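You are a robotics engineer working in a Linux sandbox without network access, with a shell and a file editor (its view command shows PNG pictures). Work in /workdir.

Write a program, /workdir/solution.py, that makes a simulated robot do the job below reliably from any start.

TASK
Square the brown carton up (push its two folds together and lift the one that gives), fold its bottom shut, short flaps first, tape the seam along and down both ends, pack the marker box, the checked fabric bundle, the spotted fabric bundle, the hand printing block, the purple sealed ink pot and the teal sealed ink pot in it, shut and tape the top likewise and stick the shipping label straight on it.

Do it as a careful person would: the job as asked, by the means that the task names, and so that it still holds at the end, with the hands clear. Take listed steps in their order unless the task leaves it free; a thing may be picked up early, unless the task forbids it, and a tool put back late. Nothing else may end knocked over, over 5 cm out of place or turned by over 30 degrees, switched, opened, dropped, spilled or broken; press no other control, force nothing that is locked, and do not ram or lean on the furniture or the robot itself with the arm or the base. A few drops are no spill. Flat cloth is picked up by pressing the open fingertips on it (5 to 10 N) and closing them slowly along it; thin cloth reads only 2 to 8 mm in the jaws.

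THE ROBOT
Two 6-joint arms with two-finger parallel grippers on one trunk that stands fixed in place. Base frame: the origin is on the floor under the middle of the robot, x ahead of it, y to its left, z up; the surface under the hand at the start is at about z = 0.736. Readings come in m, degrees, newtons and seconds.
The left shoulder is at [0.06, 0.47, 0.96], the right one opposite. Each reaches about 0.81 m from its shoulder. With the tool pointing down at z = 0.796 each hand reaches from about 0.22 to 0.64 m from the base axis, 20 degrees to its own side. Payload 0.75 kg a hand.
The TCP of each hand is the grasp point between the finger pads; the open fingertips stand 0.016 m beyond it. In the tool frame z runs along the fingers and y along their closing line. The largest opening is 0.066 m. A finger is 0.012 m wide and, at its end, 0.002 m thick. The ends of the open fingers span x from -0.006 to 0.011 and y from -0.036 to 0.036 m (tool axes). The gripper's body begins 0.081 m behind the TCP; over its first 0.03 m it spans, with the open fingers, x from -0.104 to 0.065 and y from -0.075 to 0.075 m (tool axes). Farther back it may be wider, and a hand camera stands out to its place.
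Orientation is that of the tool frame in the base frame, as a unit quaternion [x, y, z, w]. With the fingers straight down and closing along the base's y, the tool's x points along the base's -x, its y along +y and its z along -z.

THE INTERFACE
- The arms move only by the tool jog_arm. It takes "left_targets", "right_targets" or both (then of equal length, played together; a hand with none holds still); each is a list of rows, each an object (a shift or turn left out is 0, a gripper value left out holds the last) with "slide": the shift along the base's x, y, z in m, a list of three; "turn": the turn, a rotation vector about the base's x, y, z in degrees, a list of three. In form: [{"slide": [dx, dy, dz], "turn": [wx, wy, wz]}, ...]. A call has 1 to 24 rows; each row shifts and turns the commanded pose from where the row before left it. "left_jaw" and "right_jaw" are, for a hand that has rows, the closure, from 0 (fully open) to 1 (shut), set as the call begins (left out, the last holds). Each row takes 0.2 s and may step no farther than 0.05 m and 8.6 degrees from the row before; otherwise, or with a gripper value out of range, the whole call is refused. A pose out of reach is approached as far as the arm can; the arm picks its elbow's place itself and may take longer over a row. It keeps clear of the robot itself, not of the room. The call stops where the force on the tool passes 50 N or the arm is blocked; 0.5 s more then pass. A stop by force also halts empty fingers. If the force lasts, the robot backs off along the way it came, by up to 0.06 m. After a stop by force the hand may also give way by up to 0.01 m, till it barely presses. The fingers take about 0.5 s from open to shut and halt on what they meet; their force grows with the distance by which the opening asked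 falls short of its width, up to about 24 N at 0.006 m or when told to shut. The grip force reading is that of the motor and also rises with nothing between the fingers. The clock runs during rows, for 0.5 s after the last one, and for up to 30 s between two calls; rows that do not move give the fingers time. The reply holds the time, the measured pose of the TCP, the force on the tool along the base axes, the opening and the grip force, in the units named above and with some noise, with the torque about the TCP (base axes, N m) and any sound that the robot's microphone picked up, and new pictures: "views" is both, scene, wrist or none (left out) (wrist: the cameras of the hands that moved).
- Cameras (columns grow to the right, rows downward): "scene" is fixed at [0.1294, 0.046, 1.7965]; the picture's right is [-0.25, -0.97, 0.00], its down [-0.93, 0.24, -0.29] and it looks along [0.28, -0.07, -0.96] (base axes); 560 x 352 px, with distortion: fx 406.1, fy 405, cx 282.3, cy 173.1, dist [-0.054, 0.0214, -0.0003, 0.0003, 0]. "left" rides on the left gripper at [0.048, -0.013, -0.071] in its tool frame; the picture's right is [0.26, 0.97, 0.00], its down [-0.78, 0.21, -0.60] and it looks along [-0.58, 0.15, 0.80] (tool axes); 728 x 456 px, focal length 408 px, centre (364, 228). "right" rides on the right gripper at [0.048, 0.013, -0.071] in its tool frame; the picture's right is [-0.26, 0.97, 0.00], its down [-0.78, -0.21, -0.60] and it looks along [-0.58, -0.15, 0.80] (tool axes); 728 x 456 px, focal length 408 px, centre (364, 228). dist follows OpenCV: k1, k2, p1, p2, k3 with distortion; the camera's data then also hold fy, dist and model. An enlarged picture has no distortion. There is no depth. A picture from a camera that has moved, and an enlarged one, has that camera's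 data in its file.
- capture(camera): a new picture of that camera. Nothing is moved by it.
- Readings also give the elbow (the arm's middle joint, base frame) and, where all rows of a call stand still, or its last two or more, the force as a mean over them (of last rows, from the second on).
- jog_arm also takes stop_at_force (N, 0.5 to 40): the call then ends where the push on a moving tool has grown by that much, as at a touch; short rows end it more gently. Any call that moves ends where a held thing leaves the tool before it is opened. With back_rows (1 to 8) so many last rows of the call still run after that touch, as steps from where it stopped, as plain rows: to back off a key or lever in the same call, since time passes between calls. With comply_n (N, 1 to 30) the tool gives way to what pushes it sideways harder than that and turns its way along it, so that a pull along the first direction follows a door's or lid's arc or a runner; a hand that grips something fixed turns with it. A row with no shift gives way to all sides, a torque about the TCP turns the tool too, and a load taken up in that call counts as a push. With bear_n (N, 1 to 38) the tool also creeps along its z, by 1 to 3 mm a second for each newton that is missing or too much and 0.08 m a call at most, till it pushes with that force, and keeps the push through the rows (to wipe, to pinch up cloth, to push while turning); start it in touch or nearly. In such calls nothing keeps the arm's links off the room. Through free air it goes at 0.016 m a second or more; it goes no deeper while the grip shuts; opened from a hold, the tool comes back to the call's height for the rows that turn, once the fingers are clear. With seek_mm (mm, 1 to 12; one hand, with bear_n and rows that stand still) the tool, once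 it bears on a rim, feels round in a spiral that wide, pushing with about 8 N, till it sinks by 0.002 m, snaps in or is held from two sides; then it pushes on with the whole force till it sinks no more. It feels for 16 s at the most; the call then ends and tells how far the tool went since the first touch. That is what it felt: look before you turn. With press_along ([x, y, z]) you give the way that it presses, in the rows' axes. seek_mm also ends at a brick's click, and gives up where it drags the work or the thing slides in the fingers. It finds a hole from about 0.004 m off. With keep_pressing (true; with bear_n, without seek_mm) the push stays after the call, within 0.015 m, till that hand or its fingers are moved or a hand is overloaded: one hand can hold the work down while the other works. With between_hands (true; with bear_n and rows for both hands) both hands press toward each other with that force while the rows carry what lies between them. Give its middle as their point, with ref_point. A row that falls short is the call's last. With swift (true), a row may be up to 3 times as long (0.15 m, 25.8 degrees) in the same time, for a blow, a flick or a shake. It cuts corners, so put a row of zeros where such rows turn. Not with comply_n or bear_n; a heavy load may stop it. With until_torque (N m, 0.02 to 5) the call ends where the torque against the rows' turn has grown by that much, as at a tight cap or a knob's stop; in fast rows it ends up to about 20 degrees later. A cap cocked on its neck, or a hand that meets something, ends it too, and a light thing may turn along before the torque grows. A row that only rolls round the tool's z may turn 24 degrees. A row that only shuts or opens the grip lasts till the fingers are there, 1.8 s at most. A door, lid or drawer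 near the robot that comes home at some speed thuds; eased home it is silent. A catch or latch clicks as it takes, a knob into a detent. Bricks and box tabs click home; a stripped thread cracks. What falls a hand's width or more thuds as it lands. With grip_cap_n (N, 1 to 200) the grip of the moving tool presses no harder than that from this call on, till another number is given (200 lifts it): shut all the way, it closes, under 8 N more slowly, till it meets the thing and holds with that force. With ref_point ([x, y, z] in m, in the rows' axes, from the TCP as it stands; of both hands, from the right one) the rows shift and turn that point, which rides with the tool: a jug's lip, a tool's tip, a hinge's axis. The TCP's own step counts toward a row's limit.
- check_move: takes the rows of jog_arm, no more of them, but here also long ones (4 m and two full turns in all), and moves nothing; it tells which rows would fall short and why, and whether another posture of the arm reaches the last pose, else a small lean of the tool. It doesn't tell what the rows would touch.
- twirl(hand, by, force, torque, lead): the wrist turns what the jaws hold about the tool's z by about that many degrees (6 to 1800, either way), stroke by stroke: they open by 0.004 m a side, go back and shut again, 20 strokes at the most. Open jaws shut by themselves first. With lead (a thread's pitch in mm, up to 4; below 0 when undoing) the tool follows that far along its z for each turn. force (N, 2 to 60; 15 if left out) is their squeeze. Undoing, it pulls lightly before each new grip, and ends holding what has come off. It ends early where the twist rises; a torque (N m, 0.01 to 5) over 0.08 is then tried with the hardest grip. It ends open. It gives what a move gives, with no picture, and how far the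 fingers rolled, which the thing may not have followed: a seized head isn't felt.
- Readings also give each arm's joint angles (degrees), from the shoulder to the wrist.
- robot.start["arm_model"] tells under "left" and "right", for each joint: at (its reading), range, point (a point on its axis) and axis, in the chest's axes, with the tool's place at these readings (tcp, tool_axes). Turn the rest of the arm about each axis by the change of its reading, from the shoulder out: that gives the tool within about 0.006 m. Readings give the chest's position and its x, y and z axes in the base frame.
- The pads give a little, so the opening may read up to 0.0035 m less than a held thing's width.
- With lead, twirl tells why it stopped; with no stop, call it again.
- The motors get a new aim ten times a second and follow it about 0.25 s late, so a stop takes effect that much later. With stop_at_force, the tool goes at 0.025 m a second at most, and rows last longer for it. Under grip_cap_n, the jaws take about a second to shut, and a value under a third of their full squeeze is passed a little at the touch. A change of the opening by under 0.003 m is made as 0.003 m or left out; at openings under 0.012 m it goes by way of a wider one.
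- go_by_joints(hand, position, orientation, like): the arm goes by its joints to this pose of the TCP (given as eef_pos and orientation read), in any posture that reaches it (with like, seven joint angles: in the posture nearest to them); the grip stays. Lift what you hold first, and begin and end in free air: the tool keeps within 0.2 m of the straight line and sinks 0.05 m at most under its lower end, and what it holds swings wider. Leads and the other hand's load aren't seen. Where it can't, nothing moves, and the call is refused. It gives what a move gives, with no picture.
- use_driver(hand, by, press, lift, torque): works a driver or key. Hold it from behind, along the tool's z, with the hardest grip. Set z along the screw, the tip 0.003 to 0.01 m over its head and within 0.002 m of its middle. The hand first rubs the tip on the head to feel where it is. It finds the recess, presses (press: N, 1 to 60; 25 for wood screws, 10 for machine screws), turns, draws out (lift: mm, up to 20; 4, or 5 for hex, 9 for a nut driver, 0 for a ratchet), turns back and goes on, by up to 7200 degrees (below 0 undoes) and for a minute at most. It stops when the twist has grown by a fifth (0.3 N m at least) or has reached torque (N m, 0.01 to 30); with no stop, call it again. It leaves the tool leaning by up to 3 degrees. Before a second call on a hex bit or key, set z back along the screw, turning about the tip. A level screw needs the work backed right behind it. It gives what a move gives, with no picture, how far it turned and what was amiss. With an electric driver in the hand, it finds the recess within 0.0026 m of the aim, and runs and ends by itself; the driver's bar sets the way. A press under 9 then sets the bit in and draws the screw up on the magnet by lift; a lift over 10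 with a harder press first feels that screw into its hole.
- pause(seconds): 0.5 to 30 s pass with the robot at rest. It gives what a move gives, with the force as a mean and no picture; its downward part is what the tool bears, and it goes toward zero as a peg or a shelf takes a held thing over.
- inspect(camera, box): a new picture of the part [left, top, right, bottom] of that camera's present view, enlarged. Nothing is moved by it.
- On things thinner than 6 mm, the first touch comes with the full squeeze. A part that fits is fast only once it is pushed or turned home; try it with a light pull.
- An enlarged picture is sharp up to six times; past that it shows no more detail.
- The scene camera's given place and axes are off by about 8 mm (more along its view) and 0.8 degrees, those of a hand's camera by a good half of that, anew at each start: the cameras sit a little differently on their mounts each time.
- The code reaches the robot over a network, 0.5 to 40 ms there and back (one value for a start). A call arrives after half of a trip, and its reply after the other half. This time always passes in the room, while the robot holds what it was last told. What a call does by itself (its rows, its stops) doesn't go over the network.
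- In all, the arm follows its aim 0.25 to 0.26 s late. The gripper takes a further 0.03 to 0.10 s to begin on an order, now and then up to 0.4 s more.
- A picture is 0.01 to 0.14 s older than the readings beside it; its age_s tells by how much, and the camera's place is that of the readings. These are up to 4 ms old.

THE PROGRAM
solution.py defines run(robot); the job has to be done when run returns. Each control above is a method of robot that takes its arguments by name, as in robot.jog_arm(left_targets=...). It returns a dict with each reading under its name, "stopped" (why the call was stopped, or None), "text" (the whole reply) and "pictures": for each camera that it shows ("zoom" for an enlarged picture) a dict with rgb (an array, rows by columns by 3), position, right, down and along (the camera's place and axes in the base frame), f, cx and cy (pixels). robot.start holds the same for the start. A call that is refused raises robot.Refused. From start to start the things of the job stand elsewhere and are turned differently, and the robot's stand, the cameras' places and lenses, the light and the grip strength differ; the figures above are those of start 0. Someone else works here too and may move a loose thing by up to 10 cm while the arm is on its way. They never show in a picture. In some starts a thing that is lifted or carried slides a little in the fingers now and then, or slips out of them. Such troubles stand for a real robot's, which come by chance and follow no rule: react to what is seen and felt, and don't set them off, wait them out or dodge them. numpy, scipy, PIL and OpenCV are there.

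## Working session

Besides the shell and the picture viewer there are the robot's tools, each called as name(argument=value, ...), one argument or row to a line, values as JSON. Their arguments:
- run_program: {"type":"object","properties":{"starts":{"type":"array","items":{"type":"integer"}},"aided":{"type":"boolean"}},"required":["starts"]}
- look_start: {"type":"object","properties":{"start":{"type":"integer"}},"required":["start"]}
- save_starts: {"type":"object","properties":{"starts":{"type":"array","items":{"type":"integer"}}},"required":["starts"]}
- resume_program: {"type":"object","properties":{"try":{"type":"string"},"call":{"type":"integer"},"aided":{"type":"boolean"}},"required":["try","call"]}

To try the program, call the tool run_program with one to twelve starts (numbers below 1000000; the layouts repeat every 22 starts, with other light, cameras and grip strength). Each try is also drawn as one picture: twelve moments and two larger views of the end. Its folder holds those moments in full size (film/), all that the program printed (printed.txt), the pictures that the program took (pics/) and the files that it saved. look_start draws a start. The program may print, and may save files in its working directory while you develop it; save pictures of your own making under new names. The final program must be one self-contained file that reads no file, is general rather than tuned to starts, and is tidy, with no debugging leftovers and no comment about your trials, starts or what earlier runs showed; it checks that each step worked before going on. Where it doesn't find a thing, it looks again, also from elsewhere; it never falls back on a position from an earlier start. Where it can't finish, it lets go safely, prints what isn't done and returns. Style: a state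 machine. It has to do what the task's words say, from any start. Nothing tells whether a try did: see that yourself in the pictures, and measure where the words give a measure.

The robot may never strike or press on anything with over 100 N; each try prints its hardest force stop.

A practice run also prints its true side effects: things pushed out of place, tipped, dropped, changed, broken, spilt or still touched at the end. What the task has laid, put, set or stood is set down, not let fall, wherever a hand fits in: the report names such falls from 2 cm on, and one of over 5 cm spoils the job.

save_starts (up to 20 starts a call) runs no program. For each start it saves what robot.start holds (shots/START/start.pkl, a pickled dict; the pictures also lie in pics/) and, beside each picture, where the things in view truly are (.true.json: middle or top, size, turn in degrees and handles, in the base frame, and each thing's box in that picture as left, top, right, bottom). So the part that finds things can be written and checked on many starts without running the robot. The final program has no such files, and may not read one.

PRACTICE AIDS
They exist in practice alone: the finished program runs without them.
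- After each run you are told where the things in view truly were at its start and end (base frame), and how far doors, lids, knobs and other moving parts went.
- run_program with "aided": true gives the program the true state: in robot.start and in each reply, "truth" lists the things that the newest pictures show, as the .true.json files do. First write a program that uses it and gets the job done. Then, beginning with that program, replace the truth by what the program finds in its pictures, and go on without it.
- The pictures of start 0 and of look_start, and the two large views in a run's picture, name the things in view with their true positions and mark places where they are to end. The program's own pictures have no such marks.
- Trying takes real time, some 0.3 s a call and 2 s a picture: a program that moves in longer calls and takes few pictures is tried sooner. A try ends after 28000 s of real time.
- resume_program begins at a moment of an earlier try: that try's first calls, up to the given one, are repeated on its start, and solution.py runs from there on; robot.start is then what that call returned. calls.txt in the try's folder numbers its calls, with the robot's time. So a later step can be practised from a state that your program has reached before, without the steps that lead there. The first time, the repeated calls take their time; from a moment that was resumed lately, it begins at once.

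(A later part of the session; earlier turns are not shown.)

```bash
cd /workdir; sed -n 420,880p src/60_job.py
```

```text
            rig.move({left: [start.sheared(corner).front_pinch.moved(shift(corner)) for corner in corners],
                      right: [back.moved(shift(corner)) for corner in corners]}, speed=0.06)
        rig.grip({left: 0.03})
        rig.move({left: [left.goal.moved(vec(0, aside, 0.06)) for aside in (0.01, 0.16)]}, speed=0.1)
        self.carton = start._replace(pose=start.pose.moved(shift(90)))
        self.see_carton(sheared=True)
        if not self.carton.square:
            raise Trouble("the carton does not stay square")
        return self.fold_left

    def review_tube(self):
        """See whether the open tube lies or stands."""
        self.withdraw(*self.rig.arms)
        view, spot = self.spot_carton(0.05)
        evidence = view.evidence(CARD) - 0.2

        def standing(x, y, yaw, corner):
            return Carton(placed(x, y, self.table, yaw), corner, False)

        def lying_down(x, y, yaw, corner):
            return Carton(lying(x, y, self.table, yaw, max(corner, 2)), max(corner, 2), False)

        def merit(carton):
            return np.vdot(evidence, outline(view, carton.pieces()))

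        def fitted(shape):
            guesses = itertools.product(*(spot[:2, None] + np.arange(-0.05, 0.04, 0.02)), range(-24, 25, 12), range(10, 101, 18))
            for guess in sorted(guesses, key=lambda guess: -merit(shape(*guess)))[:3]:
                yield shape(*fit([view], CARD, lambda *numbers: shape(*numbers).pieces(), guess, (0.012, 0.012, 6, 8)))

        self.carton = max(*fitted(lying_down), *fitted(standing), key=merit)
        self.check_carton(view, self.carton.pieces())
        if self.carton.pose.R[2, 2] < 0.5:
            return self.line_up
        self.end_stage()
        return self.brace

    @staticmethod
    def check_pinch(arm):
        if not 0.0012 < arm.opening < 0.008:
            raise Trouble(f"the {arm.name} hand does not hold the flap")

    # ---- folding the flaps

    def bend(self, stroke, folds, brace=None):
        """Fold a flap with the force that its crease takes, while the other hand braces the carton against it."""
        arm, rest = stroke.arm, self.creased[stroke.flap.index] / 2
        for fold in folds:
            outward, force = stroke.flap.outward(fold), stroke.force(fold - rest) * self.crease_strength
            arm.push_point, arm.push = TIP + stroke.aside * Y, -force * outward
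            goals, ways = {arm: stroke.pose(fold)}, {arm: -outward}
            if brace:
                brace.push_point, brace.push = brace.goal.local(stroke.point(fold)), force * level(outward)
                goals[brace], ways[brace] = brace.goal, level(outward)
            self.rig.move(goals, speed=0.04)
            if any(norm(hand.goal.p - hand.pose.p) > 0.018 for hand in goals):
                raise Trouble("the flap does not give")
            self.creased[stroke.flap.index] = max(fold, 2 * rest)
            lack = sum(hand.lag() @ way for hand, way in ways.items()) / sum((hand.give(way) for hand, way in ways.items()), 0.001)
            self.crease_strength = np.clip(self.crease_strength + 0.6 * lack / stroke.force(max(fold, 20)), 0.55, 1.7)

    @property
    def sprung(self):
        """The flaps' folds when no hand holds them; a long flap that leans in traps the short ones."""
        folds = self.creased / 2
        return (85, 85, *folds[BACK:]) if folds[BACK] > 15 else folds

    def press_lid(self, arm):
        """Bear down on the shut flaps."""
        arm.relax(-BEARING * UP)
        self.rig.hold(*self.rig.arms, rows=2)
        if abs(arm.lag()[2]) > 0.009:
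            raise Trouble(f"the {arm.name} hand does not rest on the shut flaps")

    def brace(self):
        """Hold the standing carton by its back flap, and draw it to its place if it has strayed."""
        rig, right = self.rig, self.right
        self.see_carton(self.sprung, sheared=not self.carton.upright)
        pinch = self.carton.back_pinch(0)
        over = pinch.moved(self.carton.pose.R @ vec(0, -0.035, 0.06))
        rig.swing({right: posture(-1, over.moved(self.carton.pose.R @ vec(-0.03, -0.065, 0.01)))}, jaws={right: 0.046})
        rig.move({right: over}, speed=0.08)
        rig.settle(right, within=0.002)
        self.confirm_carton(self.sprung)
        rig.move({right: pinch}, speed=0.06)
        rig.grip({right: SHUT})
        self.check_pinch(right)
        site = self.standing_sites[1] if self.carton.upright else placed(self.standing_sites[0].p[0], FOLDING_Y, self.table, -4)
        placed_well = Carton(site, 90, self.carton.upright).sheared(self.carton.corner)
        if not self.stands_at(placed_well.pose, 0.022, 6):
            self.carton = placed_well
            rig.move({right: [pinch.moved(0.003 * UP), self.carton.back_pinch(0).moved(0.003 * UP), self.carton.back_pinch(0)]}, speed=0.04)
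            rig.settle(right, within=0.003)
            self.see_carton(self.sprung, sheared=not self.carton.upright)
        if self.carton.upright and self.goods:
            return self.let_go
        return self.fold_left if self.carton.square else self.crease_walls

    @property
    def left_stroke(self):
        flap = self.carton.flaps[LEFT]
        return Stroke(self.left, flap, 0.05, HALF_WIDE - 0.016, pitched(flap.inward, STRADDLE), -0.019)

    def fold_left(self):
        """Shut the left flap with the front finger, from so near the back wall that the push does not shear the tube.
        The jaws then stand astride the back flap, and pinch it."""
        rig, left, right = self.rig, self.left, self.right
        self.carton = self.carton.sheared(90)
        stroke = self.left_stroke
        rig.swing({left: posture(1, stroke.pose(0, 0.04).moved(0.08 * UP), -1)}, jaws={left: -2 * stroke.aside})
        rig.move({left: stroke.pose(0, 0.04)}, speed=0.08)
        rig.settle(left)
        rig.move({left: stroke.pose(0)}, speed=0.05)
        self.bend(stroke, (5, 15, 30, 45, 60, 75), right)
        right.relax()
        left.push = left.push * 0.6
        rig.move({left: stroke.pose(90), right: right.goal}, speed=0.04)
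        rig.settle(left, within=0.002, gain=0.5)
        rig.grip({left: SHUT})
        self.check_pinch(left)
        left.relax()
        rig.grip({left: SHUT, right: 0.046})
        rig.move({right: [right.goal.moved(self.carton.pose.R @ shift) for shift in (vec(0, -0.035, 0.06), vec(-0.03, -0.1, 0.07))]}, speed=0.08)
        rig.park(right)
        self.see_carton((80, *self.sprung[RIGHT:]), sheared=True)
        if not self.carton.square:
            self.creased[LEFT] = 0
            raise Trouble("the carton has gone out of square")
        return self.fold_right

    def fold_right(self):
        """Shut the right flap, and lever the back flap over both short ones so that it holds them down."""
        rig, left, right, axes = self.rig, self.left, self.right, self.carton.pose.R
        stroke = Stroke(right, self.carton.flaps[RIGHT], 0.06, 0.02, axes @ pitched(Y, 64))
        rig.swing({right: posture(-1, stroke.pose(0, 0.02).moved(0.07 * UP))}, jaws={right: SHUT})
        rig.move({right: [stroke.pose(0, 0.02), stroke.pose(0, 0.003)]}, speed=0.08)
        self.bend(stroke, (15, 30, 45, 60, 75, 88), left)
        if right.lag()[2] < -0.003:  # The flap has caught on the back wall; drawing it outward squares the tube.
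            rig.move({right: stroke._replace(radius=0.05).pose(90)}, speed=0.02)
        left.relax()
        back = self.carton.flaps[BACK]
        left.push_point, left.push, pinch = left.goal.local(back.hinge), -6 * UP, left.goal
        for fold, torque in ((20, 0.5), (LEVERED, 0.6)):
            left.twist = torque * back.axis
            rig.move({left: pinch.swung(back.hinge, back.axis, fold)}, speed=0.04)
        self.creased[BACK], self.levered = LEVERED, True
        self.check_pinch(left)
        right.relax()
        rig.move({right: [right.goal.moved(axes @ shift) for shift in (vec(0, -0.02, 0.025), vec(-0.01, -0.08, 0.04), vec(-0.01, -0.08, 0.11))]}, speed=0.08)
        return self.carry_over

    def carry_over(self):
        """Carry the carton by its long flaps to where the tape gun can get round it."""
        rig, left, right = self.rig, self.left, self.right
        self.see_carton((88, 88, LEVERED, 0))
        site, pinch = self.taping_sites[self.carton.upright], self.carton.pinch(-1)
        rig.move({right: pinch.moved(0.06 * UP)}, jaws={right: 0.036})
        rig.move({right: pinch}, speed=0.06)
        rig.grip({right: SHUT})
        self.check_pinch(right)
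        start = self.carton.pose
        site = site.moved((start.p[2] - site.p[2]) * UP)
        way = [start.toward(site, done).moved(0.008 * UP) for done in np.linspace(0, 1, 7)] + [site]
        left.relax()
        rig.move({arm: [pose.then(start.inverse().then(arm.goal)) for pose in way] for arm in rig.arms}, speed=0.05)
        left.relax(-6 * UP)
        rig.hold(left)
        self.check_pinch(left)
        rig.grip({right: 0.036})
        rig.move({right: [right.goal.moved(0.055 * UP), right.goal.moved(site.R @ vec(-0.04, 0, 0.055))]}, speed=0.08)
        self.carton = self.carton._replace(pose=site)
        self.see_carton((88, 88, LEVERED, 0))
        return self.fold_front

    def fold_front(self):
        """Crease the front flap with one finger opposite the left hand, so that the push does not turn the carton.
        Then shut it where the left hand keeps its room; the other finger now backs the front wall."""
        rig, left, right = self.rig, self.left, self.right
        stroke = Stroke(right, self.carton.flaps[FRONT], 0.055, 0.045, self.carton.pose.R @ rot(Y, -20) @ pitched(Y, 30), -WIDE / 2)
        nearer = stroke._replace(along=-0.04)
        rig.move({right: [stroke.pose(0, 0.03).moved(0.04 * UP), stroke.pose(0, 0.02), stroke.pose(0, 0.002)]}, speed=0.1, jaws={right: WIDE})
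        self.bend(stroke, range(15, 91, 15), left)
        left.relax(-6 * UP)
        right.relax()
        rig.move({left: [left.goal] * 4, right: [stroke.pose(70), stroke.pose(50), stroke.pose(35, 0.006), nearer.pose(35, 0.006)]}, speed=0.07)
        self.bend(nearer, (45, 60, 75, 90), left)
        self.press_lid(right)
        return self.fold_back

    def release_back_flap(self):
        """Ease the levered flap back first; it would jam in open jaws that stand askew to it."""
        rig, left, back = self.rig, self.left, self.carton.flaps[BACK]
        self.levered = False
        left.relax()
        rig.move({left: left.goal.swung(back.hinge, back.axis, self.sprung[BACK] - LEVERED)}, speed=0.05)
        rig.grip({left: 0.036})
        rig.move({left: [left.goal.moved(self.carton.pose.R @ vec(-0.012, 0.075, height)) for height in (0.04, 0.07)]}, speed=0.08)

    @property
    def back_stroke(self):
        return Stroke(self.left, self.carton.flaps[BACK], 0.066, -0.05, self.carton.pose.R @ pitched(-Y, 35), 0.019)

    def fold_back(self):
        """Let the back flap go, shut it from outside and hold both long flaps down with the left hand."""
        rig, left, right = self.rig, self.left, self.right
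        self.release_back_flap()
        self.see_carton((90, 90, self.sprung[BACK], 90))
        axes, stroke = self.carton.pose.R, self.back_stroke
        rig.swing({left: posture(1, stroke.pose(15, 0.01).moved(axes @ vec(0, 0.16, 0.06)))}, speed=0.1)
        rig.move({left: [stroke.pose(15, 0.01).moved(axes @ vec(0, 0.05, 0.05)), stroke.pose(15, 0.01)]}, speed=0.08)
        self.bend(stroke, (45, 60, 75, 90))
        left.push_point = TIP
        right.relax()
        self.press_lid(left)
        rig.move({right: right.goal.moved(axes @ vec(-0.03, -0.05, 0.08))})
        rig.park(right)
        self.see_carton(SHUT_FLAPS)
        if not self.stands_for_taping():
            raise Trouble("the carton has strayed from its place")
        self.lid_held = True
        return self.take_gun

    def review_flaps(self):
        """Begin again at the last point where the flaps could be left to themselves."""
        site = self.taping_sites[self.carton.upright]
        self.put_down_gun()
        if self.lid_held and self.mishaps < 3:
            self.withdraw(self.right)
            self.press_lid(self.left)
            self.see_carton(SHUT_FLAPS)
            if self.stands_for_taping():
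                return self.take_gun
        self.withdraw(*self.rig.arms)
        if self.rips["far end"] and self.gun_dropped:
            return self.tidy_gun
        if self.rips.pop("far end", 0):
            return self.check_tape
        if not self.creased[BACK]:
            return self.brace
        stuck_down = self.rips["near half"] > 2
        self.slide_carton(site, SHUT_FLAPS if stuck_down else self.sprung)
        return self.steady_lid if stuck_down else self.retake_back_flap

    def retake_back_flap(self):
        rig, left, right, axes = self.rig, self.left, self.right, self.carton.pose.R
        back, upright = self.carton.flaps[BACK], self.left_stroke.pose(90)
        pinch = upright.swung(back.hinge, back.axis, self.sprung[BACK])
        before = pinch.moved(-0.07 * pinch.R[:, 2])
        rig.swing({left: posture(1, before.moved(0.05 * UP), -1)}, jaws={left: 0.03})
        rig.move({left: before}, speed=0.08)
        rig.settle(left)
        rig.move({left: pinch}, speed=0.05)
        rig.grip({left: SHUT})
        self.check_pinch(left)
        left.push_point, left.push = left.goal.local(back.hinge), -6 * UP
        rig.move({left: upright.swung(back.hinge, back.axis, LEVERED)}, speed=0.04)
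        self.levered = True
        rig.swing({right: posture(-1, self.carton.pinch(-1).moved(axes @ vec(-0.04, 0, 0.055)))})
        return self.fold_front

    def steady_lid(self):
        """Hold flaps down again that are taped already."""
        rig, left, pose = self.rig, self.left, self.back_stroke.pose(90)
        rig.swing({left: posture(1, pose.moved(self.carton.pose.R @ vec(0, 0.05, 0.08)))}, jaws={left: 0.036})
        rig.move({left: [pose.moved(0.02 * UP), pose]}, speed=0.04)
        left.push_point = TIP
        self.press_lid(left)
        self.lid_held = True
        return self.take_gun

    # ---- taping

    def take_gun(self):
        self.pick_up_gun()
        return self.tape_near_end

    def tidy_gun(self):
        """Put a gun back that has slipped from the fingers when the seam was taped."""
        self.pick_up_gun()
        self.put_down_gun()
        return self.review_flaps

    def pick_up_gun(self):
        rig, right = self.rig, self.right
        self.gun_dropped = False
        self.find(self.gun, right, GUN_HEIGHT)
        grip = self.gun.pose.then(GUN_GRIP)

        def merit(option):
            turn, bend = option
            hand = grip.swung(grip.p, UP, turn)
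            postures = [posture(-1, hand.moved(height * UP), bend) for height in (0, 0.05)]
            room = min(clearance(hand.points([RAIL, -HAND * UP]), [np.vstack(self.carton.pieces(SHUT_FLAPS))]) - 0.075,
                       clearance(hand.points(hand_points(0.045)), map(self.label.pose.points, FEEDER)))
            return min(6, 400 * room, *(min(ease(q), 110 - abs(q[3] - 30)) for q in postures)) - 0.3 * abs(turn)

        turn, bend = max(itertools.product(range(-12, 13, 2), (1, -1)), key=merit)
        grip = grip.swung(grip.p, UP, turn)
        over = posture(-1, grip.moved(0.05 * UP), bend)
        rig.swing({right: raised(-1, over, 0.15)}, jaws={right: 0.045})
        rig.swing({right: over})
        rig.settle(right)
        self.confirm(gun_from_near(self.gun.pose), rig.look(right), 0.017)
        rig.move({right: grip.moved(0.022 * UP)}, speed=0.05)
        rig.move({right: grip}, speed=0.012)
        rig.grip({right: SHUT})
        self.check_gun()
        if self.gun_rest is None:
            self.gun_rest = over
        rig.move({right: grip.moved(0.05 * UP)}, speed=0.05)
        if rig.look(right).painted("red").mean() < 0.15:  # Held deep enough, the handle fills much of the picture.
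            rig.move({right: grip.moved(0.03 * UP)}, speed=0.015)
            raise Trouble("the tape gun slides in the fingers")
        self.gun_in_hand = gun_held()
        rig.swing({right: raised(-1, over, 0.2, LOADED_REACH)}, speed=0.12)

    def see_gun_in_hand(self):
        """Show the gun to the left hand. A roller that is pressed on askew twists the gun out of the fingers."""
        rig, right = self.rig, self.right
        rig.swing({right: posture(-1, self.gun_hand(-0.17, 0.025, 0).moved(0.03 * self.carton.pose.R[:, 0]))}, speed=0.1)
        self.check_gun()

        def tape(*slip):
            return [right.pose.then(gun_held(*slip)).points(piece) for piece in GUN_TAPE]

        slip = fit([rig.look(self.left)], ("tape",), tape, (0, 0, 0), (4, 0.004, 0.008), stiffness=30, doubt=0.1)
        self.gun_in_hand = gun_held(*slip)

    def check_gun(self):
        if abs(self.right.opening - HANDLE) > 0.004:
            raise Trouble("the tape gun is not held by its handle")

    def gun_hand(self, *station):
        return self.carton.lid.then(gun_taping(*station)).then(self.gun_in_hand.inverse())

    def move_gun(self, *stations, push=(0, 0, 0), speed=0.05):
        """While the gun presses on an end, the left hand bears against it, or the carton would slide."""
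        left, right = self.left, self.right
        right.push_point, right.push = self.gun_in_hand.p, self.carton.pose.R @ vec(*push)
        left.push = -BEARING * UP - 0.6 * level(right.push) - 0.6 * abs(push[1]) * UP
        self.rig.move({right: [self.gun_hand(*station) for station in stations], left: [left.goal] * len(stations)}, speed=speed)

    def lay_tape(self, stretch, start, end, toward, force):
        """Set the roller on the carton and roll it to another station, listening for the tape to run off.
        On a wall the gun yields in the fingers; if the tape is silent there, the gun is pressed harder and harder."""
        rig, right = self.rig, self.right
        way, rips, snug = vec(0, *np.subtract(end, start)[:2]), [], right.opening
        last = round(norm(way) / 0.01)

        def roll(y, z, lean, **options):
            sunk = 10 * max(right.opening - snug, 0) * sin(lean)  # The roller sinks as the handle pries the fingers apart.
            self.move_gun((y, z + sunk, lean), **options)

        for index, station in enumerate(np.linspace(start, end, last + 1)):
            if index == 0 or right.lag() @ self.carton.pose.R @ unit(way) > 0.014:
                roll(*station - 0.009 * vec(*toward[1:], 0))
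                rig.settle(right, within=0.002, gain=0.7)
            roll(*station, push=force * (toward + 0.2 * unit(way) * (index > 0)), speed=0.03)
            due = toward[1] and index in (0, last) and not any(rips[1:])
            while due and not rig.sounds["rip"] and force < 9 and right.opening < HANDLE + 0.002:
                force += 1
                roll(*station, push=force * toward)
            rips.append(rig.sounds.pop("rip", 0))
            self.rips[stretch] += rips[-1]
            self.check_gun()
        if self.rips[stretch] < norm(way) / 0.035:
            raise Trouble(f"the tape did not run onto the {stretch}")

    def tape_near_end(self):
        self.see_gun_in_hand()
        self.rig.sounds.clear()
        wall = -HALF_LONG - BOARD - ROLLER
        self.move_gun((wall - 0.016, 0, -5))
        self.lay_tape("near end", (wall, -0.047, -5), (wall, -0.009, -5), Y, 5)
        self.move_gun((wall - 0.002, 0.02, -5))
        return self.tape_seam

    def tape_seam(self):
        """Tape half of the seam, which then holds the flaps, and the rest with the left hand out of the way."""
        rig, left, lid = self.rig, self.left, self.carton.lid
        self.lay_tape("near half", (-0.108, ROLLER, -7), (0.01, ROLLER, -7), -UP, 6)
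        left.relax()
        self.lid_held = False
        aside = lid.then(touching(vec(0.058, 0.03, 0), UP, pitched(heading(-150), 42)))
        rig.move({left: left.goal.moved(0.01 * UP)}, speed=0.03)
        rig.move({left: [left.goal.moved(lid.R @ vec(0.01, 0.05, 0.04)), aside.moved(0.015 * UP)]}, jaws={left: SHUT})
        rig.move({left: aside}, speed=0.04)
        self.press_lid(left)
        self.move_gun((0.01, 0.04, -7))
        self.flip_wrist(self.gun_hand(0.01, 0.04, 14))
        self.lay_tape("far half", (0.015, ROLLER, 14), (0.114, ROLLER, 14), -UP, 6)
        return self.tape_far_end

    def flip_wrist(self, goal):
        """Bend the right wrist the other way while the roller stays put; its joints cannot roll the whole seam."""
        right, roller = self.right, self.gun_in_hand.p
        start, end = right.goal_q, posture(-1, goal, -1)
        roll = (start[3] + start[5] + end[3] + end[5]) / 2
        bends = start[3:], (start[3], 8, roll - start[3]), (start[3], -8, roll - start[3]), (end[3], -8, roll - end[3]), end[3:]
        wrists = np.vstack([np.linspace(*bends[:2], 8), np.linspace(*bends[2:4], 20), np.linspace(*bends[3:], 8)])
        track = [np.r_[optimize.least_squares(lambda q: tool_pose(-1, np.r_[q, wrist]).at(*roller) - goal.at(*roller),
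                                              start[:3]).x, wrist] for wrist in wrists]
        self.rig.play({right: track[:8]})
        self.rig.go_by_joints(right, track[8])
        self.rig.play({right: track[8:]})
        self.rig.settle(right)

    def tape_far_end(self):
        """Roll down the end, and tip the blade into the tape. The more squarely the gun points at the wall, the harder
        it can press; but the wrist has to stay above the trunk."""
        wall = HALF_LONG + BOARD + ROLLER

        def station(z):
            def fits(lean):
                hand = self.gun_hand(wall + 0.009, z, lean)
                q = posture(-1, hand, -1)
                return hand.at(0, 0, -HAND)[2] > 0.95 and ease(q) > 0 and q[2] > 50

            return wall, z, max(filter(fits, range(55, 73)), default=55)

        start, end = station(-0.013 - 0.01 * (self.mishaps % 2)), station(-0.046)
        self.move_gun((0.11, 0.02, 14), (wall + 0.004, 0.02, 25), (wall + 0.004, 0, start[2] - 3))
        self.lay_tape("far end", start, end, -Y, 5)
        self.move_gun((wall, -0.043, 38), push=-2 * Y)
        self.move_gun((wall + 0.015, -0.044, 30), (wall + 0.015, 0.03, 25))
        self.move_gun((0.08, 0.1, 14), speed=0.1)
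        return self.put_gun_back

    def put_gun_back(self):
        rig, left = self.rig, self.left
        left.relax()
        rig.move({left: [left.goal.moved(0.01 * UP), left.goal.moved(self.carton.pose.R @ vec(0, 0.05, 0.08))]}, speed=0.08)
        rig.park(left)
        self.put_down_gun()
        return self.check_tape

    def put_down_gun(self):
        """If the right hand holds the gun, lift it clear of the carton and lay it where it lay."""
        rig, right, over = self.rig, self.right, self.gun_rest
        self.gun_dropped |= bool(self.gun_in_hand) and not right.holds
        if self.gun_in_hand and right.holds:
            right.relax()
            gun = self.carton.lid.inverse().then(right.goal).then(self.gun_in_hand)
            x, y, z = gun.p
            if math.hypot(x, y) < 0.2 and z < 0.05:
                y, lean = y + math.copysign(0.015, y) * (z < 0.005), min(-math.degrees(math.asin(gun.R[1, 0])), 25)
                rig.move({right: [self.gun_hand(y, height, lean) for height in (z, 0.05)]}, speed=0.05)
            rig.swing({right: raised(-1, over, 0.2, LOADED_REACH)}, speed=0.12)
            rig.swing({right: over}, speed=0.12)
            rig.settle(right)
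            rig.move({right: right.goal.moved(-0.026 * UP)}, speed=0.04)
            self.gun_in_hand = None
            rig.move({right: right.goal.moved(-0.019 * UP)}, speed=0.012)
            rig.grip({right: 0.045})
            rig.move({right: right.goal.moved(0.05 * UP)}, speed=0.08)
            rig.swing({right: raised(-1, over, 0.15)})
            rig.park(right)
        self.gun_in_hand = None

    def check_tape(self):
        """Look at the seam from above, and at both ends with the hands."""
```

```bash
cd /workdir; cat src/40_sight.py src/45_things.py; cat dev/cv.py
```

```text
# ------------------------------------------------------------------- sight
# A thing is a list of convex pieces and a set of colours. It is found by moving its outline about until that
# covers as much of its colours, and as little of the table, as it can.

TABLE = 0.736


def brick(low, high):
    return np.array(list(itertools.product(*zip(low, high))), float)


WORKING_PLACE = brick((0.3, -0.4, TABLE), (0.6, 0.4, TABLE + 0.12))


def drum(x, y, radius, low, high):
    return np.array([vec(x, y, z) + radius * heading(a) for a in range(0, 360, 15) for z in (low, high)])


def widened(pieces, margin):
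    return [np.vstack([piece + margin * heading(a) for a in range(0, 360, 60)]) for piece in pieces]


def outline(view, pieces):
    mask = np.zeros(view.rgb.shape[:2], np.uint8)
    for piece in pieces:
        ahead = piece[view.pose.local(piece)[:, 2] > 0.01]
        if len(ahead):
            cv2.fillConvexPoly(mask, cv2.convexHull(np.int32(np.clip(view.project(ahead), -4000, 4000) * 16)), 1, shift=4)
    return mask


def hidden(view, pieces, behind):
    """How much of some pieces' outline others cover."""
    region = outline(view, pieces)
    return np.count_nonzero(region & outline(view, behind)) / max(np.count_nonzero(region), 1)


def fit(views, colours, shape, guess, steps, stiffness=0.0, doubt=0.0):
    """The numbers, near a guess, for which `shape` gives the pieces that fit the views best; `stiffness` is the
    cost of a step from the guess, and `doubt` that of each pixel covered."""
    evidence = [view.evidence(colours) - doubt for view in views]
    guess, steps = vec(*guess), vec(*steps)

    def misfit(change):
        pieces = shape(*(guess + change * steps))
        covered = sum(float(np.vdot(e, outline(view, pieces))) for view, e in zip(views, evidence))
        return stiffness * change @ change - covered

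    change = np.zeros(len(guess))
    for size in (1, -0.6, 0.25):
        simplex = np.vstack([change, change + size * np.eye(len(guess))])
        change = optimize.minimize(misfit, change, method="Nelder-Mead",
                                   options={"initial_simplex": simplex, "xatol": 0.02, "fatol": 5}).x
    return guess + change * steps


def share(view, colours, region):
    """How much of a region of a view shows these colours."""
    return float(view.painted(*colours)[region > 0].sum() / max(np.count_nonzero(region), 1))


def blobs(view, colours, height, size, count=8):
    """The places at a height where patches of these colours and of about this size show, the clearest first."""
    cell = size / 12
    grid = np.stack(np.meshgrid(np.arange(0.1, 0.95, cell), np.arange(-0.85, 0.85, cell), [height]), -1)[:, :, 0]
    columns, rows = np.float32(view.project(grid)).transpose(2, 0, 1)
    plan = cv2.remap(np.float32(view.painted(*colours)), columns, rows, cv2.INTER_LINEAR)
    patch = cv2.GaussianBlur(plan, (0, 0), 3.5) - cv2.GaussianBlur(plan, (0, 0), 8)
    peaks = (patch == cv2.dilate(patch, np.ones((9, 9)))) & (patch > 0.08)
    return grid[peaks][np.argsort(-patch[peaks])[:count]]


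def table_tint(views):
    """How the table's top looks to a camera: it is the least red of the large things there."""
    grid = np.array([(x, y, TABLE) for x in np.arange(0.36, 0.8, 0.01) for y in np.arange(-0.65, 0.5, 0.01)])
    samples = []
    for view in views:
        pixels = view.project(grid)
        columns, rows = np.int32(pixels[view.shows(pixels)]).T
        samples.append(view.shades[rows, columns])
    samples = np.vstack(samples)
    samples = samples[samples[:, 2] > np.percentile(samples[:, 2], 75) - 0.6]
    tint = np.median(samples[samples[:, 0] < np.percentile(samples[:, 0], 35)], axis=0)
    for _ in range(5):
        tint = np.median(samples[np.linalg.norm(samples[:, :2] - tint[:2], axis=1) < 0.06], axis=0)
    return tint


def table_edge(view, height):
    """The near edge of the table, as a pose on it whose x points across the table."""
    grid = np.stack(np.meshgrid(np.arange(0.1, 0.55, 0.003), np.arange(-0.55, 0.55, 0.01), [0]), -1)[:, :, 0]
    top, options = np.float32(view.painted("table") * np.exp(2 * view.shades[..., 2])), []
    for yaw in np.arange(-20, 20, 0.5):
        columns, rows = np.float32(view.project(placed(0, 0, height, yaw).points(grid))).transpose(2, 0, 1)
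        profile = cv2.remap(top, columns, rows, cv2.INTER_LINEAR).mean(0)
        rise = np.convolve(profile, [1, 1, 1, 1, 0, -1, -1, -1, -1], "valid")
        options.append((rise.max(), grid[0, rise.argmax() + 4, 0], yaw))
    _, distance, yaw = max(options)
    return Pose(distance * heading(yaw) + height * UP, rot(UP, yaw))


class Thing:
    """A loose thing. Its pieces are given about its foot, with x along it; `pose` is where it was last seen."""

    def __init__(self, name, colours, pieces, patch, period, patch_at=(0, 0), least_likeness=0.4):
        self.name, self.colours, self.pieces, self.least_likeness = name, colours, pieces, least_likeness
        self.patch, self.patch_at, self.period = patch, vec(*patch_at, 0), period
        self.low, self.high = np.vstack(pieces).min(0), np.vstack(pieces).max(0)
        self.middle, self.pose = (self.low + self.high) / 2, None

    def at(self, pose):
        return [pose.points(piece) for piece in self.pieces]

    def likeness(self, view, pose):
        """Near 1 where all the thing's colours show, they fill each piece, and neither they nor paper lie round it."""
        pieces = self.at(pose)
        inside, wide = outline(view, pieces), outline(view, widened(pieces, 0.018))
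        own = min(*(share(view, self.colours, outline(view, [piece])) for piece in pieces),
                  *(4 * share(view, [colour], inside) for colour in self.colours))
        return min(2 * own, 0.8 + 0.2 * own) - 1.5 * share(view, (*self.colours, "white"), wide > inside)

    def refine(self, views, pose):
        x, y, yaw = fit(views, self.colours, lambda x, y, yaw: self.at(placed(x, y, pose.p[2], yaw)),
                        (*pose.p[:2], pose.yaw), (0.008, 0.008, 10))
        return placed(x, y, pose.p[2], wrap(yaw, self.period))

    def match(self, view, spot):
        """The pose that fits a view best with the thing's patch of colour about at a spot."""
        evidence, pose = view.evidence(self.colours), None
        for shifts in ((-0.3, 0, 0.3), (0,)):
            options = [placed(*spot, yaw).moved(rot(UP, yaw) @ (shift * self.patch * X - self.patch_at))
                       for yaw in range(0, self.period, 10) for shift in shifts]
            pose = self.refine([view], max(options, key=lambda option: np.vdot(evidence, outline(view, self.at(option)))))
            spot = pose.at(*self.patch_at)
        return pose

    def search(self, view, height, near, within):
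        """The poses near a place, with their origins at a height, where the view seems to show the thing; the likeliest first."""
        spots = blobs(view, self.colours, height + self.high[2], self.patch) - self.high[2] * UP
        options = [self.match(view, spot) for spot in spots if norm(level(spot - near)) < within]
        options = [pose for pose in options if self.likeness(view, pose) > 0.4]
        return sorted(options, key=lambda pose: -self.likeness(view, pose))


class Good(Thing):
    """A thing to pack. `hold` tells where the fingers take it (along it, how high, how wide it is there), how the
    hand leans and how hard it squeezes; `slot` is its pose in the carton."""

    def __init__(self, name, colour, pieces, patch, period, hold, slot):
        super().__init__(name, (colour,), pieces, patch, period)
        self.along, self.height, self.width, self.lean, self.squeeze = hold
        self.slot, self.gape = placed(*slot), min(self.width + 0.02, WIDE)

    def grip(self, roll=0.0):
        """The hand's pose in the good's frame."""
        return tip_at(vec(self.along, 0, self.height + 0.02 * abs(sin(roll))), rot(X, roll) @ pitched(X, self.lean))

    @property
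    def square_grips(self):
        return [self.grip(roll) for roll in (0, 4, -4, 8, -8)]

    @property
    def far_grips(self):
        """Grips that reach farther, as they lean more and may sit askew."""
        along = -0.025 if self.period == 180 else self.along
        return [tip_at(vec(along, 0, self.height + 0.02 * abs(sin(roll))), rot(heading(skew), roll) @ pitched(heading(skew), 34))
                for skew in ((0, 10, -10, 18, -18) if self.period > 15 else (0,)) for roll in (0, 5, -5, 10, -10, 14, -14)]

    def stowed(self):
        """The hand's pose in the carton. It only just fits between the long flaps, so it rolls to reach aside."""
        upright = self.slot.then(self.grip())
        rolled = [upright.swung(upright.at(*TIP), Y, roll) for roll in np.arange(-25, 25, 0.5)]
        hand = min(rolled, key=lambda pose: abs(pose.at(*RAIL)[0]))
        foot = np.vstack(self.pieces) * vec(1, 1, 0)
        return hand.moved((self.slot.p[2] - hand.then(self.grip().inverse()).points(foot)[:, 2].min()) * UP)


def goods():
    box = [brick((-0.055, -0.0225, 0), (0.055, 0.0225, 0.02))]
    bundle = [brick((-0.049, -0.02, 0.005), (0.049, 0.02, 0.028))]
    block = [brick((-0.024, -0.024, 0.003), (0.024, 0.024, 0.02)), drum(0, 0, 0.011, 0.02, 0.043)]
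    pot = [drum(0, 0, 0.022, 0.03, 0.041)]
    return [
        Good("marker box", "blue", box, 0.07, 180, (-0.002, 0.005, 0.045, 25, 5), (0.033, -0.056, 0.007, -90)),
        Good("checked fabric bundle", "pink", bundle, 0.08, 180, (0.024, 0.007, 0.042, 2, 10), (0.036, 0.061, 0.006, -90)),
        Good("spotted fabric bundle", "green", bundle, 0.08, 180, (0.025, 0.007, 0.042, 2, 10), (-0.036, 0.063, 0.006, -90)),
        Good("hand printing block", "card", block, 0.05, 90, (0.004, 0.0255, 0.024, 34, 10), (-0.034, -0.074, 0.007, -96)),
        Good("purple ink pot", "purple", pot, 0.045, 15, (0.004, 0.023, 0.044, 26, 10), (-0.036, -0.018, 0.006, -96)),
        Good("teal ink pot", "teal", pot, 0.045, 15, (0.003, 0.023, 0.044, 22, 10), (0.032, -0.044, 0.027, -90))]


def tape_gun():
    return Thing("tape gun", ("red", "tape"), [GUN_TAPE[0], GUN_RED[0]], 0.11, 360, (-0.1045, 0.059))


def gun_from_near(pose):
    """The gun's handle and hub alone: in the hand's shadow the roll loses its colour."""
    gun = Thing("tape gun", ("red",), GUN_RED, 0.11, 360)
    gun.pose = pose
    return gun


def shipping_label():
    return Thing("shipping label", ("white",), [brick((-0.057, -0.038, 0), (0.057, 0.038, 0))], 0.09, 180, least_likeness=0.75)


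# The gun's frame has its origin in the roller, x from the handle toward the roller and z along the roller's axle.
ROLLER, GUN_HEIGHT, HANDLE, LABEL_HEIGHT = 0.012, 0.029, 0.022, 0.075
FEEDER = [brick((-0.034, -0.059, -LABEL_HEIGHT), (0.086, 0.059, 0)), brick((-0.057, -0.038, -0.005), (0, 0.038, 0))]
GUN_GRIP = tip_at(vec(-0.169, 0.034, -0.024), pitched(X, 43))
GUN_RED = [np.vstack([brick((x, 0.023, -0.012), (-0.165, 0.045, 0.012)) for x in (-0.294, -0.26, -0.23)]),
           drum(-0.1045, 0.059, 0.036, 0.024, 0.024)]
GUN_TAPE = [drum(-0.1045, 0.059, 0.054, -0.024, 0.024),
            np.vstack([drum(0, 0, ROLLER, -0.024, 0.024), drum(-0.06, 0.07, 0.001, -0.024, 0.024)])]


def gun_held(droop=0.0, along=0.0, across=0.0):
    """The gun's pose in the tool frame, once it has tipped about its roll and slid between the fingers.
    As a rule the hand's camera bears on the handle and tips the roller up a little."""
    return GUN_GRIP.inverse().then(placed(along, 0, across, 0).swung(vec(-0.1, 0, 0), Y, droop - 4))


def label_grip(slant):
    """The hand's pose in the label's frame; it comes from the right, at this angle to the label's length."""
    return tip_at(vec(-0.051, -0.02, 0), frame(heading(slant) * sin(78) - UP * cos(78), -UP))


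def hanging_label():
    """The three thirds of the label as they hang from the fingers, in the frame that it was taken in."""
    edges = np.cumsum([vec(-0.057, 0, 0)] + [0.038 * vec(cos(droop), 0, -sin(droop)) for droop in (4, 18, 24)], axis=0)
    held = placed(0, 0, 0, 0).swung(vec(-0.051, -0.02, 0), X, -22)
    return [held.points([edge + y * Y for edge in pair for y in (-0.038, 0.038)]) for pair in zip(edges, edges[1:])]


def gun_taping(y, z, lean):
    """The gun's pose in the frame of the carton's lid, with its roller on the seam's plane."""
    forward, aside = -UP * cos(lean) - Y * sin(lean), -Y * cos(lean) + UP * sin(lean)
    return Pose(vec(0, y, z), np.column_stack([forward, aside, np.cross(forward, aside)]))
exec(open('/workdir/dev/tr.py').read().replace("__name__=='__main__'","False"))
def hand_parts(op,skip=0.0):
    P={}
    for s in (1,-1):
        pts=[]
        for d in (skip,0.06,0.065,0.09):
            w,t=np.interp(d,[0,0.065],[0.006,0.027]),np.interp(d,[0,0.06],[0.002,0.027])
            pts+=[(0.0025*(1-d/0.09)+x,s*(op/2+y),d) for x in (-w,w) for y in (0,t)]
        P['f+' if s>0 else 'f-']=pts
    P['rail']=brick((-0.018,-0.075,0.09),(0.018,0.075,0.114)); P['cam']=brick((0.03,-0.026,0.086),(0.064,0.026,0.108))
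    P['block']=[(x,y,d) for x,d in ((-0.106,0.112),(-0.115,0.133),(-0.075,0.152),(-0.03,0.125),(-0.03,0.15)) for y in (-0.024,0.024)]
    P['wrist']=brick((-0.038,-0.032,0.114),(0.03,0.032,0.24))
    return {k:np.array(v,float)*vec(1,1,-1)+TIP*UP for k,v in P.items()}
_c=np.array([heading(a) for a in range(0,360,3)]); _r=np.random.default_rng(0).normal(size=(500,3))
DIRS=np.vstack([_c,_c[:,[2,0,1]],_c[:,[1,2,0]],_r/np.linalg.norm(_r,axis=1)[:,None]])
def cgap(A,B,R=np.eye(3)):
    U=DIRS@R.T; return ((A@U.T).min(0)-(B@U.T).max(0)).max()
def carton_parts(c,folds):
    P={}
    for n,f,a in zip('LRBF',c.flaps,folds):
        ax=lambda a:np.column_stack([f.axis,f.outward(a),np.cross(f.axis,f.outward(a))])
        if a is not None: P[n]=(f.sheet(a,FLAP),ax(a))
        P[n+'w']=(f.sheet(0,-c.pose.local(f.hinge)[2]),ax(0))
    return P
def worst(pose,op,parts,skip=0.02,ignore=()):
    H={k:pose.points(v) for k,v in hand_parts(op,skip).items()}; best=(9,'')
    for n,(B,R) in parts.items():
        U=DIRS@R.T; m=(B@U.T).max(0)
        for k,A in H.items():
            if k+n in ignore or k[0]+n in ignore: continue
            g=((A@U.T).min(0)-m).max()
            if g<best[0]: best=(g,k+n)
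    return best
def w(*a,**k): g,n=worst(*a,**k); return f'{g*1000:.0f}{n}'
```

```bash
cd /workdir; sed -n 880,1220p src/60_job.py
```

```text
        """Look at the seam from above, and at both ends with the hands."""
        rig, view = self.rig, self.see_carton(SHUT_FLAPS)
        if tape_contrast(view, self.carton.lid, SEAM).min() < 0.05:
            raise Trouble("the tape does not cover the seam")
        rig.swing({arm: posture(arm.side, self.carton.before_end(arm.side)) for arm in rig.arms}, jaws=dict.fromkeys(rig.arms, WIDE))
        ends = [tape_contrast(rig.look(arm), self.carton.end(arm.side), (0.014, 0.03)) for arm in rig.arms]
        rig.park(*rig.arms)
        if np.min(ends) < 0.06:
            raise Trouble("the tape does not go down both ends")
        self.end_stage()
        return self.take_label if self.carton.upright else self.turn_straight

    # ---- turning the carton over

    def carry_between(self, hold, way, push, bend, folds=SHUT_FLAPS):
        """Take the carton between the hands, as `hold` places them, through a list of frames and let it go."""
        rig, arms = self.rig, self.rig.arms

        def hands(pose, gap=0.0):
            return {arm: hold(arm.side, pose, gap) for arm in arms}

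        rig.swing({arm: posture(arm.side, pose, bend) for arm, pose in hands(way[0].moved(0.11 * UP), 0.03).items()})
        self.confirm_carton(folds)
        rig.move(hands(way[0], 0.015), speed=0.1)
        rig.settle(*arms, within=0.002)
        rig.move(hands(way[0]), speed=0.02)
        for pose in way:
            for arm in arms:
                arm.push_point, arm.push = TIP, arm.side * pose.R @ push
            rig.move(hands(pose), speed=0.04)
        for arm in arms:
            arm.relax()
        rig.move(hands(way[-1], 0.02), speed=0.03)
        rig.move(hands(way[-1].moved(0.1 * UP), 0.03))
        rig.park(*arms)

    def slide_carton(self, site, folds=SHUT_FLAPS, slack=(0.01, 2.8)):
        """Unless the carton stands at a site, slide it there by two opposite edges."""
        self.see_carton(folds)
        if not self.stands_at(site, *slack):
            self.rig.grip(dict.fromkeys(self.rig.arms, WIDE))
            self.carry_between(self.carton.at_corners, [self.carton.pose.toward(site, done) for done in np.linspace(0, 1, 6)], -3 * heading(50), 1, folds)
            self.carton = self.carton._replace(pose=site)
            self.see_carton(folds)

    def turn_straight(self):
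        """Turn the carton on the table until its front faces the robot."""
        self.slide_carton(placed(self.standing_sites[0].p[0], -0.05, self.table, 8))
        if abs(self.carton.pose.yaw) > 25:
            raise Trouble("the carton has not turned")
        return self.lay_over

    def lay_over(self):
        """Lift the carton between two fingertips near its front, so that it swings onto its back, and lay it down."""
        ahead, height = 0.064, 0.124
        start = self.carton.pose.then(placed(-ahead, 0, height, 0))
        end = placed(0.42, -0.05, self.table + HALF_WIDE + BOARD + ahead, 0)
        top = start.toward(end, 0.7)
        self.rig.grip(dict.fromkeys(self.rig.arms, SHUT))
        self.carry_between(at_ends, [start, top.moved((self.table + 0.21 - top.p[2]) * UP), end], -4.5 * Y, -1)
        return self.see_which_way_up

    def see_which_way_up(self):
        """The carton's top shows the tape before it is turned, is plain while it lies, and open afterwards."""
        def box(x, y, yaw):
            return Carton(placed(x, y, self.table, yaw), 90, False)

        spot = self.spot_carton(WALL + FLAP)[1]
        view = self.rig.overlook(spot, 0.23)
        seen = box(*fit([view], CARD, lambda *place: box(*place).pieces(SHUT_FLAPS), (*spot[:2], 0), (0.02, 0.02, 10)))
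        lies = np.median(tape_contrast(view, seen.lid, SEAM)) < 0.05
        self.carton = seen._replace(upright=bool(lies or self.carton.upright))
        if lies:
            self.see_lying_carton(seen.pose.at(-FLAP / 2, 0, HALF_WIDE))
            return self.stand_up
        if not self.carton.upright:
            return self.turn_straight
        self.end_stage()
        return self.brace

    def review_box(self):
        self.withdraw(*self.rig.arms)
        return self.see_which_way_up

    # ---- packing

    def let_go(self):
        rig, right = self.rig, self.right
        rig.grip({right: 0.046})
        rig.move({right: [right.goal.moved(self.carton.pose.R @ shift) for shift in (vec(0, -0.035, 0.06), vec(-0.03, -0.1, 0.07))]}, speed=0.08)
        rig.park(right)
        return self.take_good

    def best_grip(self, good, pose, grips):
        """Of some grips on a good at a pose, the hand's pose that is easiest and keeps clear, and its merit."""
        hand, carton = hand_points(good.gape), [np.vstack(self.carton.pieces())]

        def merit(grip):
            q, points = posture(1, grip), grip.points(hand)
            if ease(q) < -20:
                return -200
            room = min(self.room(points, good), clearance(points, carton) - 0.009, 0.004)
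            return min(ease(q), 3) + 1500 * room - 25 * abs(grip.R[2, 1]) - 0.01 * abs(q[5] + 40)

        best = max((pose.then(placed(0, 0, 0, turn)).then(grip) for grip in grips for turn in range(0, 360, good.period)), key=merit)
        return best, merit(best)

    def square_grip(self, good):
        """The grip with which a good can be stowed, if the hand can take it so where it lies."""
        grip = self.best_grip(good, good.pose, good.square_grips)[0]
        return grip if ease(posture(1, grip)) > -2 else None

    @property
    def above_pick(self):
        """Higher than the carton's flaps, and a little farther from them."""
        return lifted(1, self.pick.moved(0.1 * level(shoulder(1) - self.pick.p)), 0.235)

    def grip_good(self, grip):
        rig, left, good = self.rig, self.left, self.goods[0]
        self.pick, over = grip, grip.moved(0.045 * UP)
        rig.swing({left: posture(1, self.above_pick)}, jaws={left: good.gape - 0.007 * (self.mishaps % 2)})
        rig.move({left: over})
        rig.settle(left)
        closing = level(grip.R[:, 1])
        grip = grip.moved(0.7 * closing * (closing @ self.confirm(good, self.past_carton(rig.look(left)))))
        for height in (0.028, 0.014, 0):
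            rig.move({left: grip.moved(height * UP)}, speed=0.04)
            if left.lag()[2] < -0.008:
                raise Trouble(f"the fingers do not get down beside the {good.name}")
        rig.settle(left, within=0.002, tries=1)
        rig.grip({left: SHUT}, grip_cap_n=good.squeeze)

    def take_good(self):
        rig, left, good = self.rig, self.left, self.goods[0]
        self.see_carton()
        if not self.stands_at(self.standing_sites[1], 0.03, 8):
            raise Trouble("the carton has strayed from its place")
        self.find(good, left)
        if self.carton.contains(good.pose.p):
            return self.next_good
        grip = self.square_grip(good)
        if not grip:
            return self.draw_good_near
        self.grip_good(grip)
        self.check_good()
        rig.move({left: grip.moved(0.045 * UP)}, speed=0.05)
        self.check_good()
        rig.move({left: self.above_pick}, speed=0.12)
        return self.stow_good

    def draw_good_near(self):
        """Take a good that lies too far off for a square grip any way at all, and slide it to a better place."""
        rig, left, good = self.rig, self.left, self.goods[0]
        grip, start = self.best_grip(good, good.pose, good.far_grips)[0], good.pose
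        body = np.array(list(itertools.product(*np.linspace(good.low, good.high, 5).T)))
        home = bearing(shoulder(1) - start.p)

        def hand(pose):
            return pose.then(start.inverse().then(grip))

        def merit(pose):
            swept = np.vstack([start.toward(pose, done).points(body) for done in (0.5, 1)])
            room = min(self.room(swept, good), clearance(swept, [np.vstack(self.carton.pieces())]), 0.008)
            return (self.best_grip(good, pose, [good.grip()])[1] + self.best_grip(good, pose, [start.inverse().then(grip)])[1]
                    + 1000 * room - 40 * norm(pose.p - start.p) - 0.02 * abs(wrap(pose.yaw - start.yaw)))

        shifts = [np.zeros(3)] + [length * heading(home + aside) for length in (0.025, 0.05, 0.08) for aside in (-50, 0, 50)]
        end = max((start.swung(start.p, UP, turn).moved(shift) for shift in shifts for turn in range(-45, 46, 15)), key=merit)
        self.grip_good(grip)
        rig.move({left: [hand(start.toward(end, done)).moved(0.002 * (done < 1) * UP) for done in (0, 0.33, 0.67, 1)]}, speed=0.04)
        self.withdraw(left)
        self.find(good, left)
        if not self.square_grip(good):
            raise Trouble(f"the {good.name} is still out of reach")
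        return self.take_good

    def put_down_good(self):
        """If the left hand holds a good, put it back where it lay."""
        rig, left = self.rig, self.left
        if left.holds and left.opening > 0.01 and self.pick:
            if norm(left.goal.p - self.pick.p) > 0.06:
                self.rise(left)
                rig.swing({left: posture(1, self.above_pick)}, speed=0.12)
                rig.move({left: self.pick.moved(0.045 * UP)}, speed=0.12)
            place, self.pick = self.pick, None
            rig.move({left: place}, speed=0.03)

    def review_good(self):
        self.put_down_good()
        self.withdraw(*self.rig.arms)
        self.see_carton()
        return self.take_good if self.stands_at(self.standing_sites[1], 0.022, 6) else self.brace

    def check_good(self):
        if abs(self.left.opening - self.goods[0].width + 0.002) > 0.006:
            raise Trouble(f"the {self.goods[0].name} is not in the hand")

    def stow_good(self):
        rig, left, good, carton = self.rig, self.left, self.goods[0], self.carton.pose
        hand = carton.then(good.stowed())
        inward = carton.R @ (-0.25 * good.slot.p[1] * Y)
        entry = tip_at(carton.at(0, 0.025 - good.along, 0.23), carton.R @ pitched(-Y, good.lean + 12))
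        rig.swing({left: posture(1, entry)}, speed=0.12)
        self.confirm_carton()
        self.check_good()
        rig.move({left: hand.moved(inward + 0.12 * UP)}, speed=0.06)
        rig.settle(left)
        for height in (0.09, 0.07, 0.05, 0.03, 0.01):
            rig.move({left: hand.moved(inward * min(1, height / 0.1) + height * UP)}, speed=0.05)
            if height > 0.02 and left.lag()[2] < -0.01:
                raise Trouble("the hand does not go into the carton")
        rig.move({left: hand.moved(-0.001 * UP)}, speed=0.02)
        rig.settle(left, within=0.002, tries=1)
        rig.grip({left: good.width + 0.009})
        rig.move({left: [hand.moved(inward * 0.5 + 0.05 * UP), hand.moved(inward + 0.12 * UP), entry]}, speed=0.07)
        rig.grip({left: SHUT}, grip_cap_n=good.squeeze)
        if left.opening > 0.01:
            raise Trouble(f"the {good.name} has come out again")
        rig.grip({left: WIDE}, grip_cap_n=200)
        rig.park(left)
        return self.next_good

    def next_good(self):
        self.goods.pop(0)
        self.pick = None
        self.end_stage()
        return self.take_good if self.goods else self.brace

    # ---- labelling

    def take_label(self):
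        """Pinch the end of the label that stands out from the feeder, and peel it off."""
        rig, right = self.rig, self.right
        self.slide_carton(self.taping_sites[1], slack=(0.03, 8))
        self.find(self.label, right, LABEL_HEIGHT)
        label = self.label.pose

        def before(slant, bend):
            return posture(-1, label.then(label_grip(slant).moved(-0.035 * heading(slant))), bend)

        self.slant, bend = max(itertools.product(range(55, 81, 5), (1, -1)),
                               key=lambda way: min(ease(before(*way)), 0) + 0.4 * way[0] - way[1])
        grip, near = label.then(label_grip(self.slant)), before(self.slant, bend)
        rig.swing({right: raised(-1, near, 0.2)}, jaws={right: 0.026})
        rig.swing({right: near})
        rig.settle(right)
        self.confirm(self.label, rig.overlook(label.p, 0.14), 0.004)
        rig.move({right: grip}, speed=0.04)
        rig.settle(right, tries=1)
        rig.grip({right: SHUT})
        rig.move({right: [grip.moved(label.R @ shift) for shift in (vec(-0.01, 0, 0.01), vec(-0.02, 0, 0.07))]}, speed=0.03)
        self.see_label_in_hand()
        rig.swing({right: raised(-1, right.goal_q, 0.19)}, speed=0.12)
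        return self.lay_label

    def see_label_in_hand(self):
        """The hand's pose in the frame of the label that hangs from it."""
        grip = label_grip(self.slant)
        held = self.right.pose.then(grip.inverse())
        view = self.rig.overlook(held.p, 0.12)

        def pieces(x, y, yaw):
            return [held.then(placed(x, y, 0, yaw)).points(piece) for piece in hanging_label()]

        x, y, yaw = fit([view], self.label.colours, pieces, (0, 0, 0), (0.005, 0.005, 5), doubt=0.4)
        if share(view, self.label.colours, outline(view, pieces(x, y, yaw))) < 0.5 or math.hypot(x, y) > 0.014:
            raise Trouble("the label does not hang from the fingers")
        return grip if math.hypot(x, y) < 0.004 and abs(yaw) < 3 else placed(x, y, 0, yaw).inverse().then(grip)

    @property
    def label_place(self):
        """On the front flap, along the seam; farther from the robot where the wrist needs the room."""
        place = self.carton.lid.then(placed(-0.0445, 0, 0, -90))
        lack = 0.185 - place.then(label_grip(self.slant)).at(0, 0, -HAND)[0]
        return place.moved(np.clip(lack / place.R[0, 0], 0, 0.05) * place.R[:, 0])

    def lay_label(self):
        """Let the hanging end of the label down on the carton, then the rest."""
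        rig, right, place = self.rig, self.right, self.label_place
        way = [place.then(placed(*shift, 0)) for shift in ((0.013, 0.004, 0.07), (0.01, 0.004, 0.045), (0.001, 0.002, 0.025), (-0.003, 0.002, 0.011))]
        over = posture(-1, way[0].then(label_grip(self.slant)), -1)
        rig.swing({right: raised(-1, over, 0.14)}, speed=0.15)
        rig.swing({right: over}, speed=0.1)
        rig.settle(right)
        self.confirm_carton(SHUT_FLAPS)
        grip = self.see_label_in_hand()
        rig.move({right: way[0].then(grip)}, speed=0.03)
        rig.settle(right)
        self.label_laid = True
        rig.move({right: [pose.then(grip) for pose in way[1:]]}, speed=0.025)
        return self.press_label

    def press_label(self):
        """Hold the label down while the right hand slips out, and press it on all over."""
        rig, left, right, place = self.rig, self.left, self.right, self.label_place

        def fingertips(along, height=0.0):
            return place.then(touching(vec(along, 0, height), UP, pitched(heading(-20), 43)))

        def press(along):
            left.relax()
            rig.move({left: left.goal.moved(0.012 * UP)}, speed=0.05)
            rig.move({left: fingertips(along, 0.012)}, speed=0.08)
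            left.push_point, left.push = TIP, -8 * UP
            rig.move({left: fingertips(along)}, speed=0.02)

        rig.swing({left: raised(1, posture(1, fingertips(0.01)), 0.08)}, jaws={left: 0.03})
        press(0.01)
        if norm(right.goal.p - place.p) < 0.1:
            rig.move({right: right.goal.moved(0.003 * UP)}, speed=0.01, jaws={right: 0.01})
            rig.move({right: right.goal.moved(place.R @ vec(-0.012, -0.03, 0))}, speed=0.02)
            rig.move({right: right.goal.moved(place.R @ vec(0.02, -0.03, 0.12))}, speed=0.08)
        rig.park(right)
        for along in (0.047, 0.029, -0.01, -0.029, -0.047):
            press(along)
        self.withdraw(left)
        return self.check_label

    def check_label(self):
        self.see_carton(SHUT_FLAPS)
        lid = self.carton.lid
        labels = self.label.search(self.rig.overlook(lid.p, 0.16), lid.p[2], lid.p, 0.15)
        if not any(abs(wrap(label.yaw - lid.yaw, 90)) < 6 and norm(label.p - self.label_place.p) < 0.03 for label in labels):
            raise Trouble("the label is not straight on the carton")
        self.end_stage()

    def review_label(self):
        right = self.right
        if self.label_laid:
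            self.withdraw(self.left)
            return self.press_label
        if right.jaw == SHUT and self.mishaps % 2:
            self.rise(right, 0.3)
            self.see_carton(SHUT_FLAPS)
            return self.lay_label
        self.withdraw(*self.rig.arms)
        return self.take_label


def run(robot):
    Job(robot).run()
```

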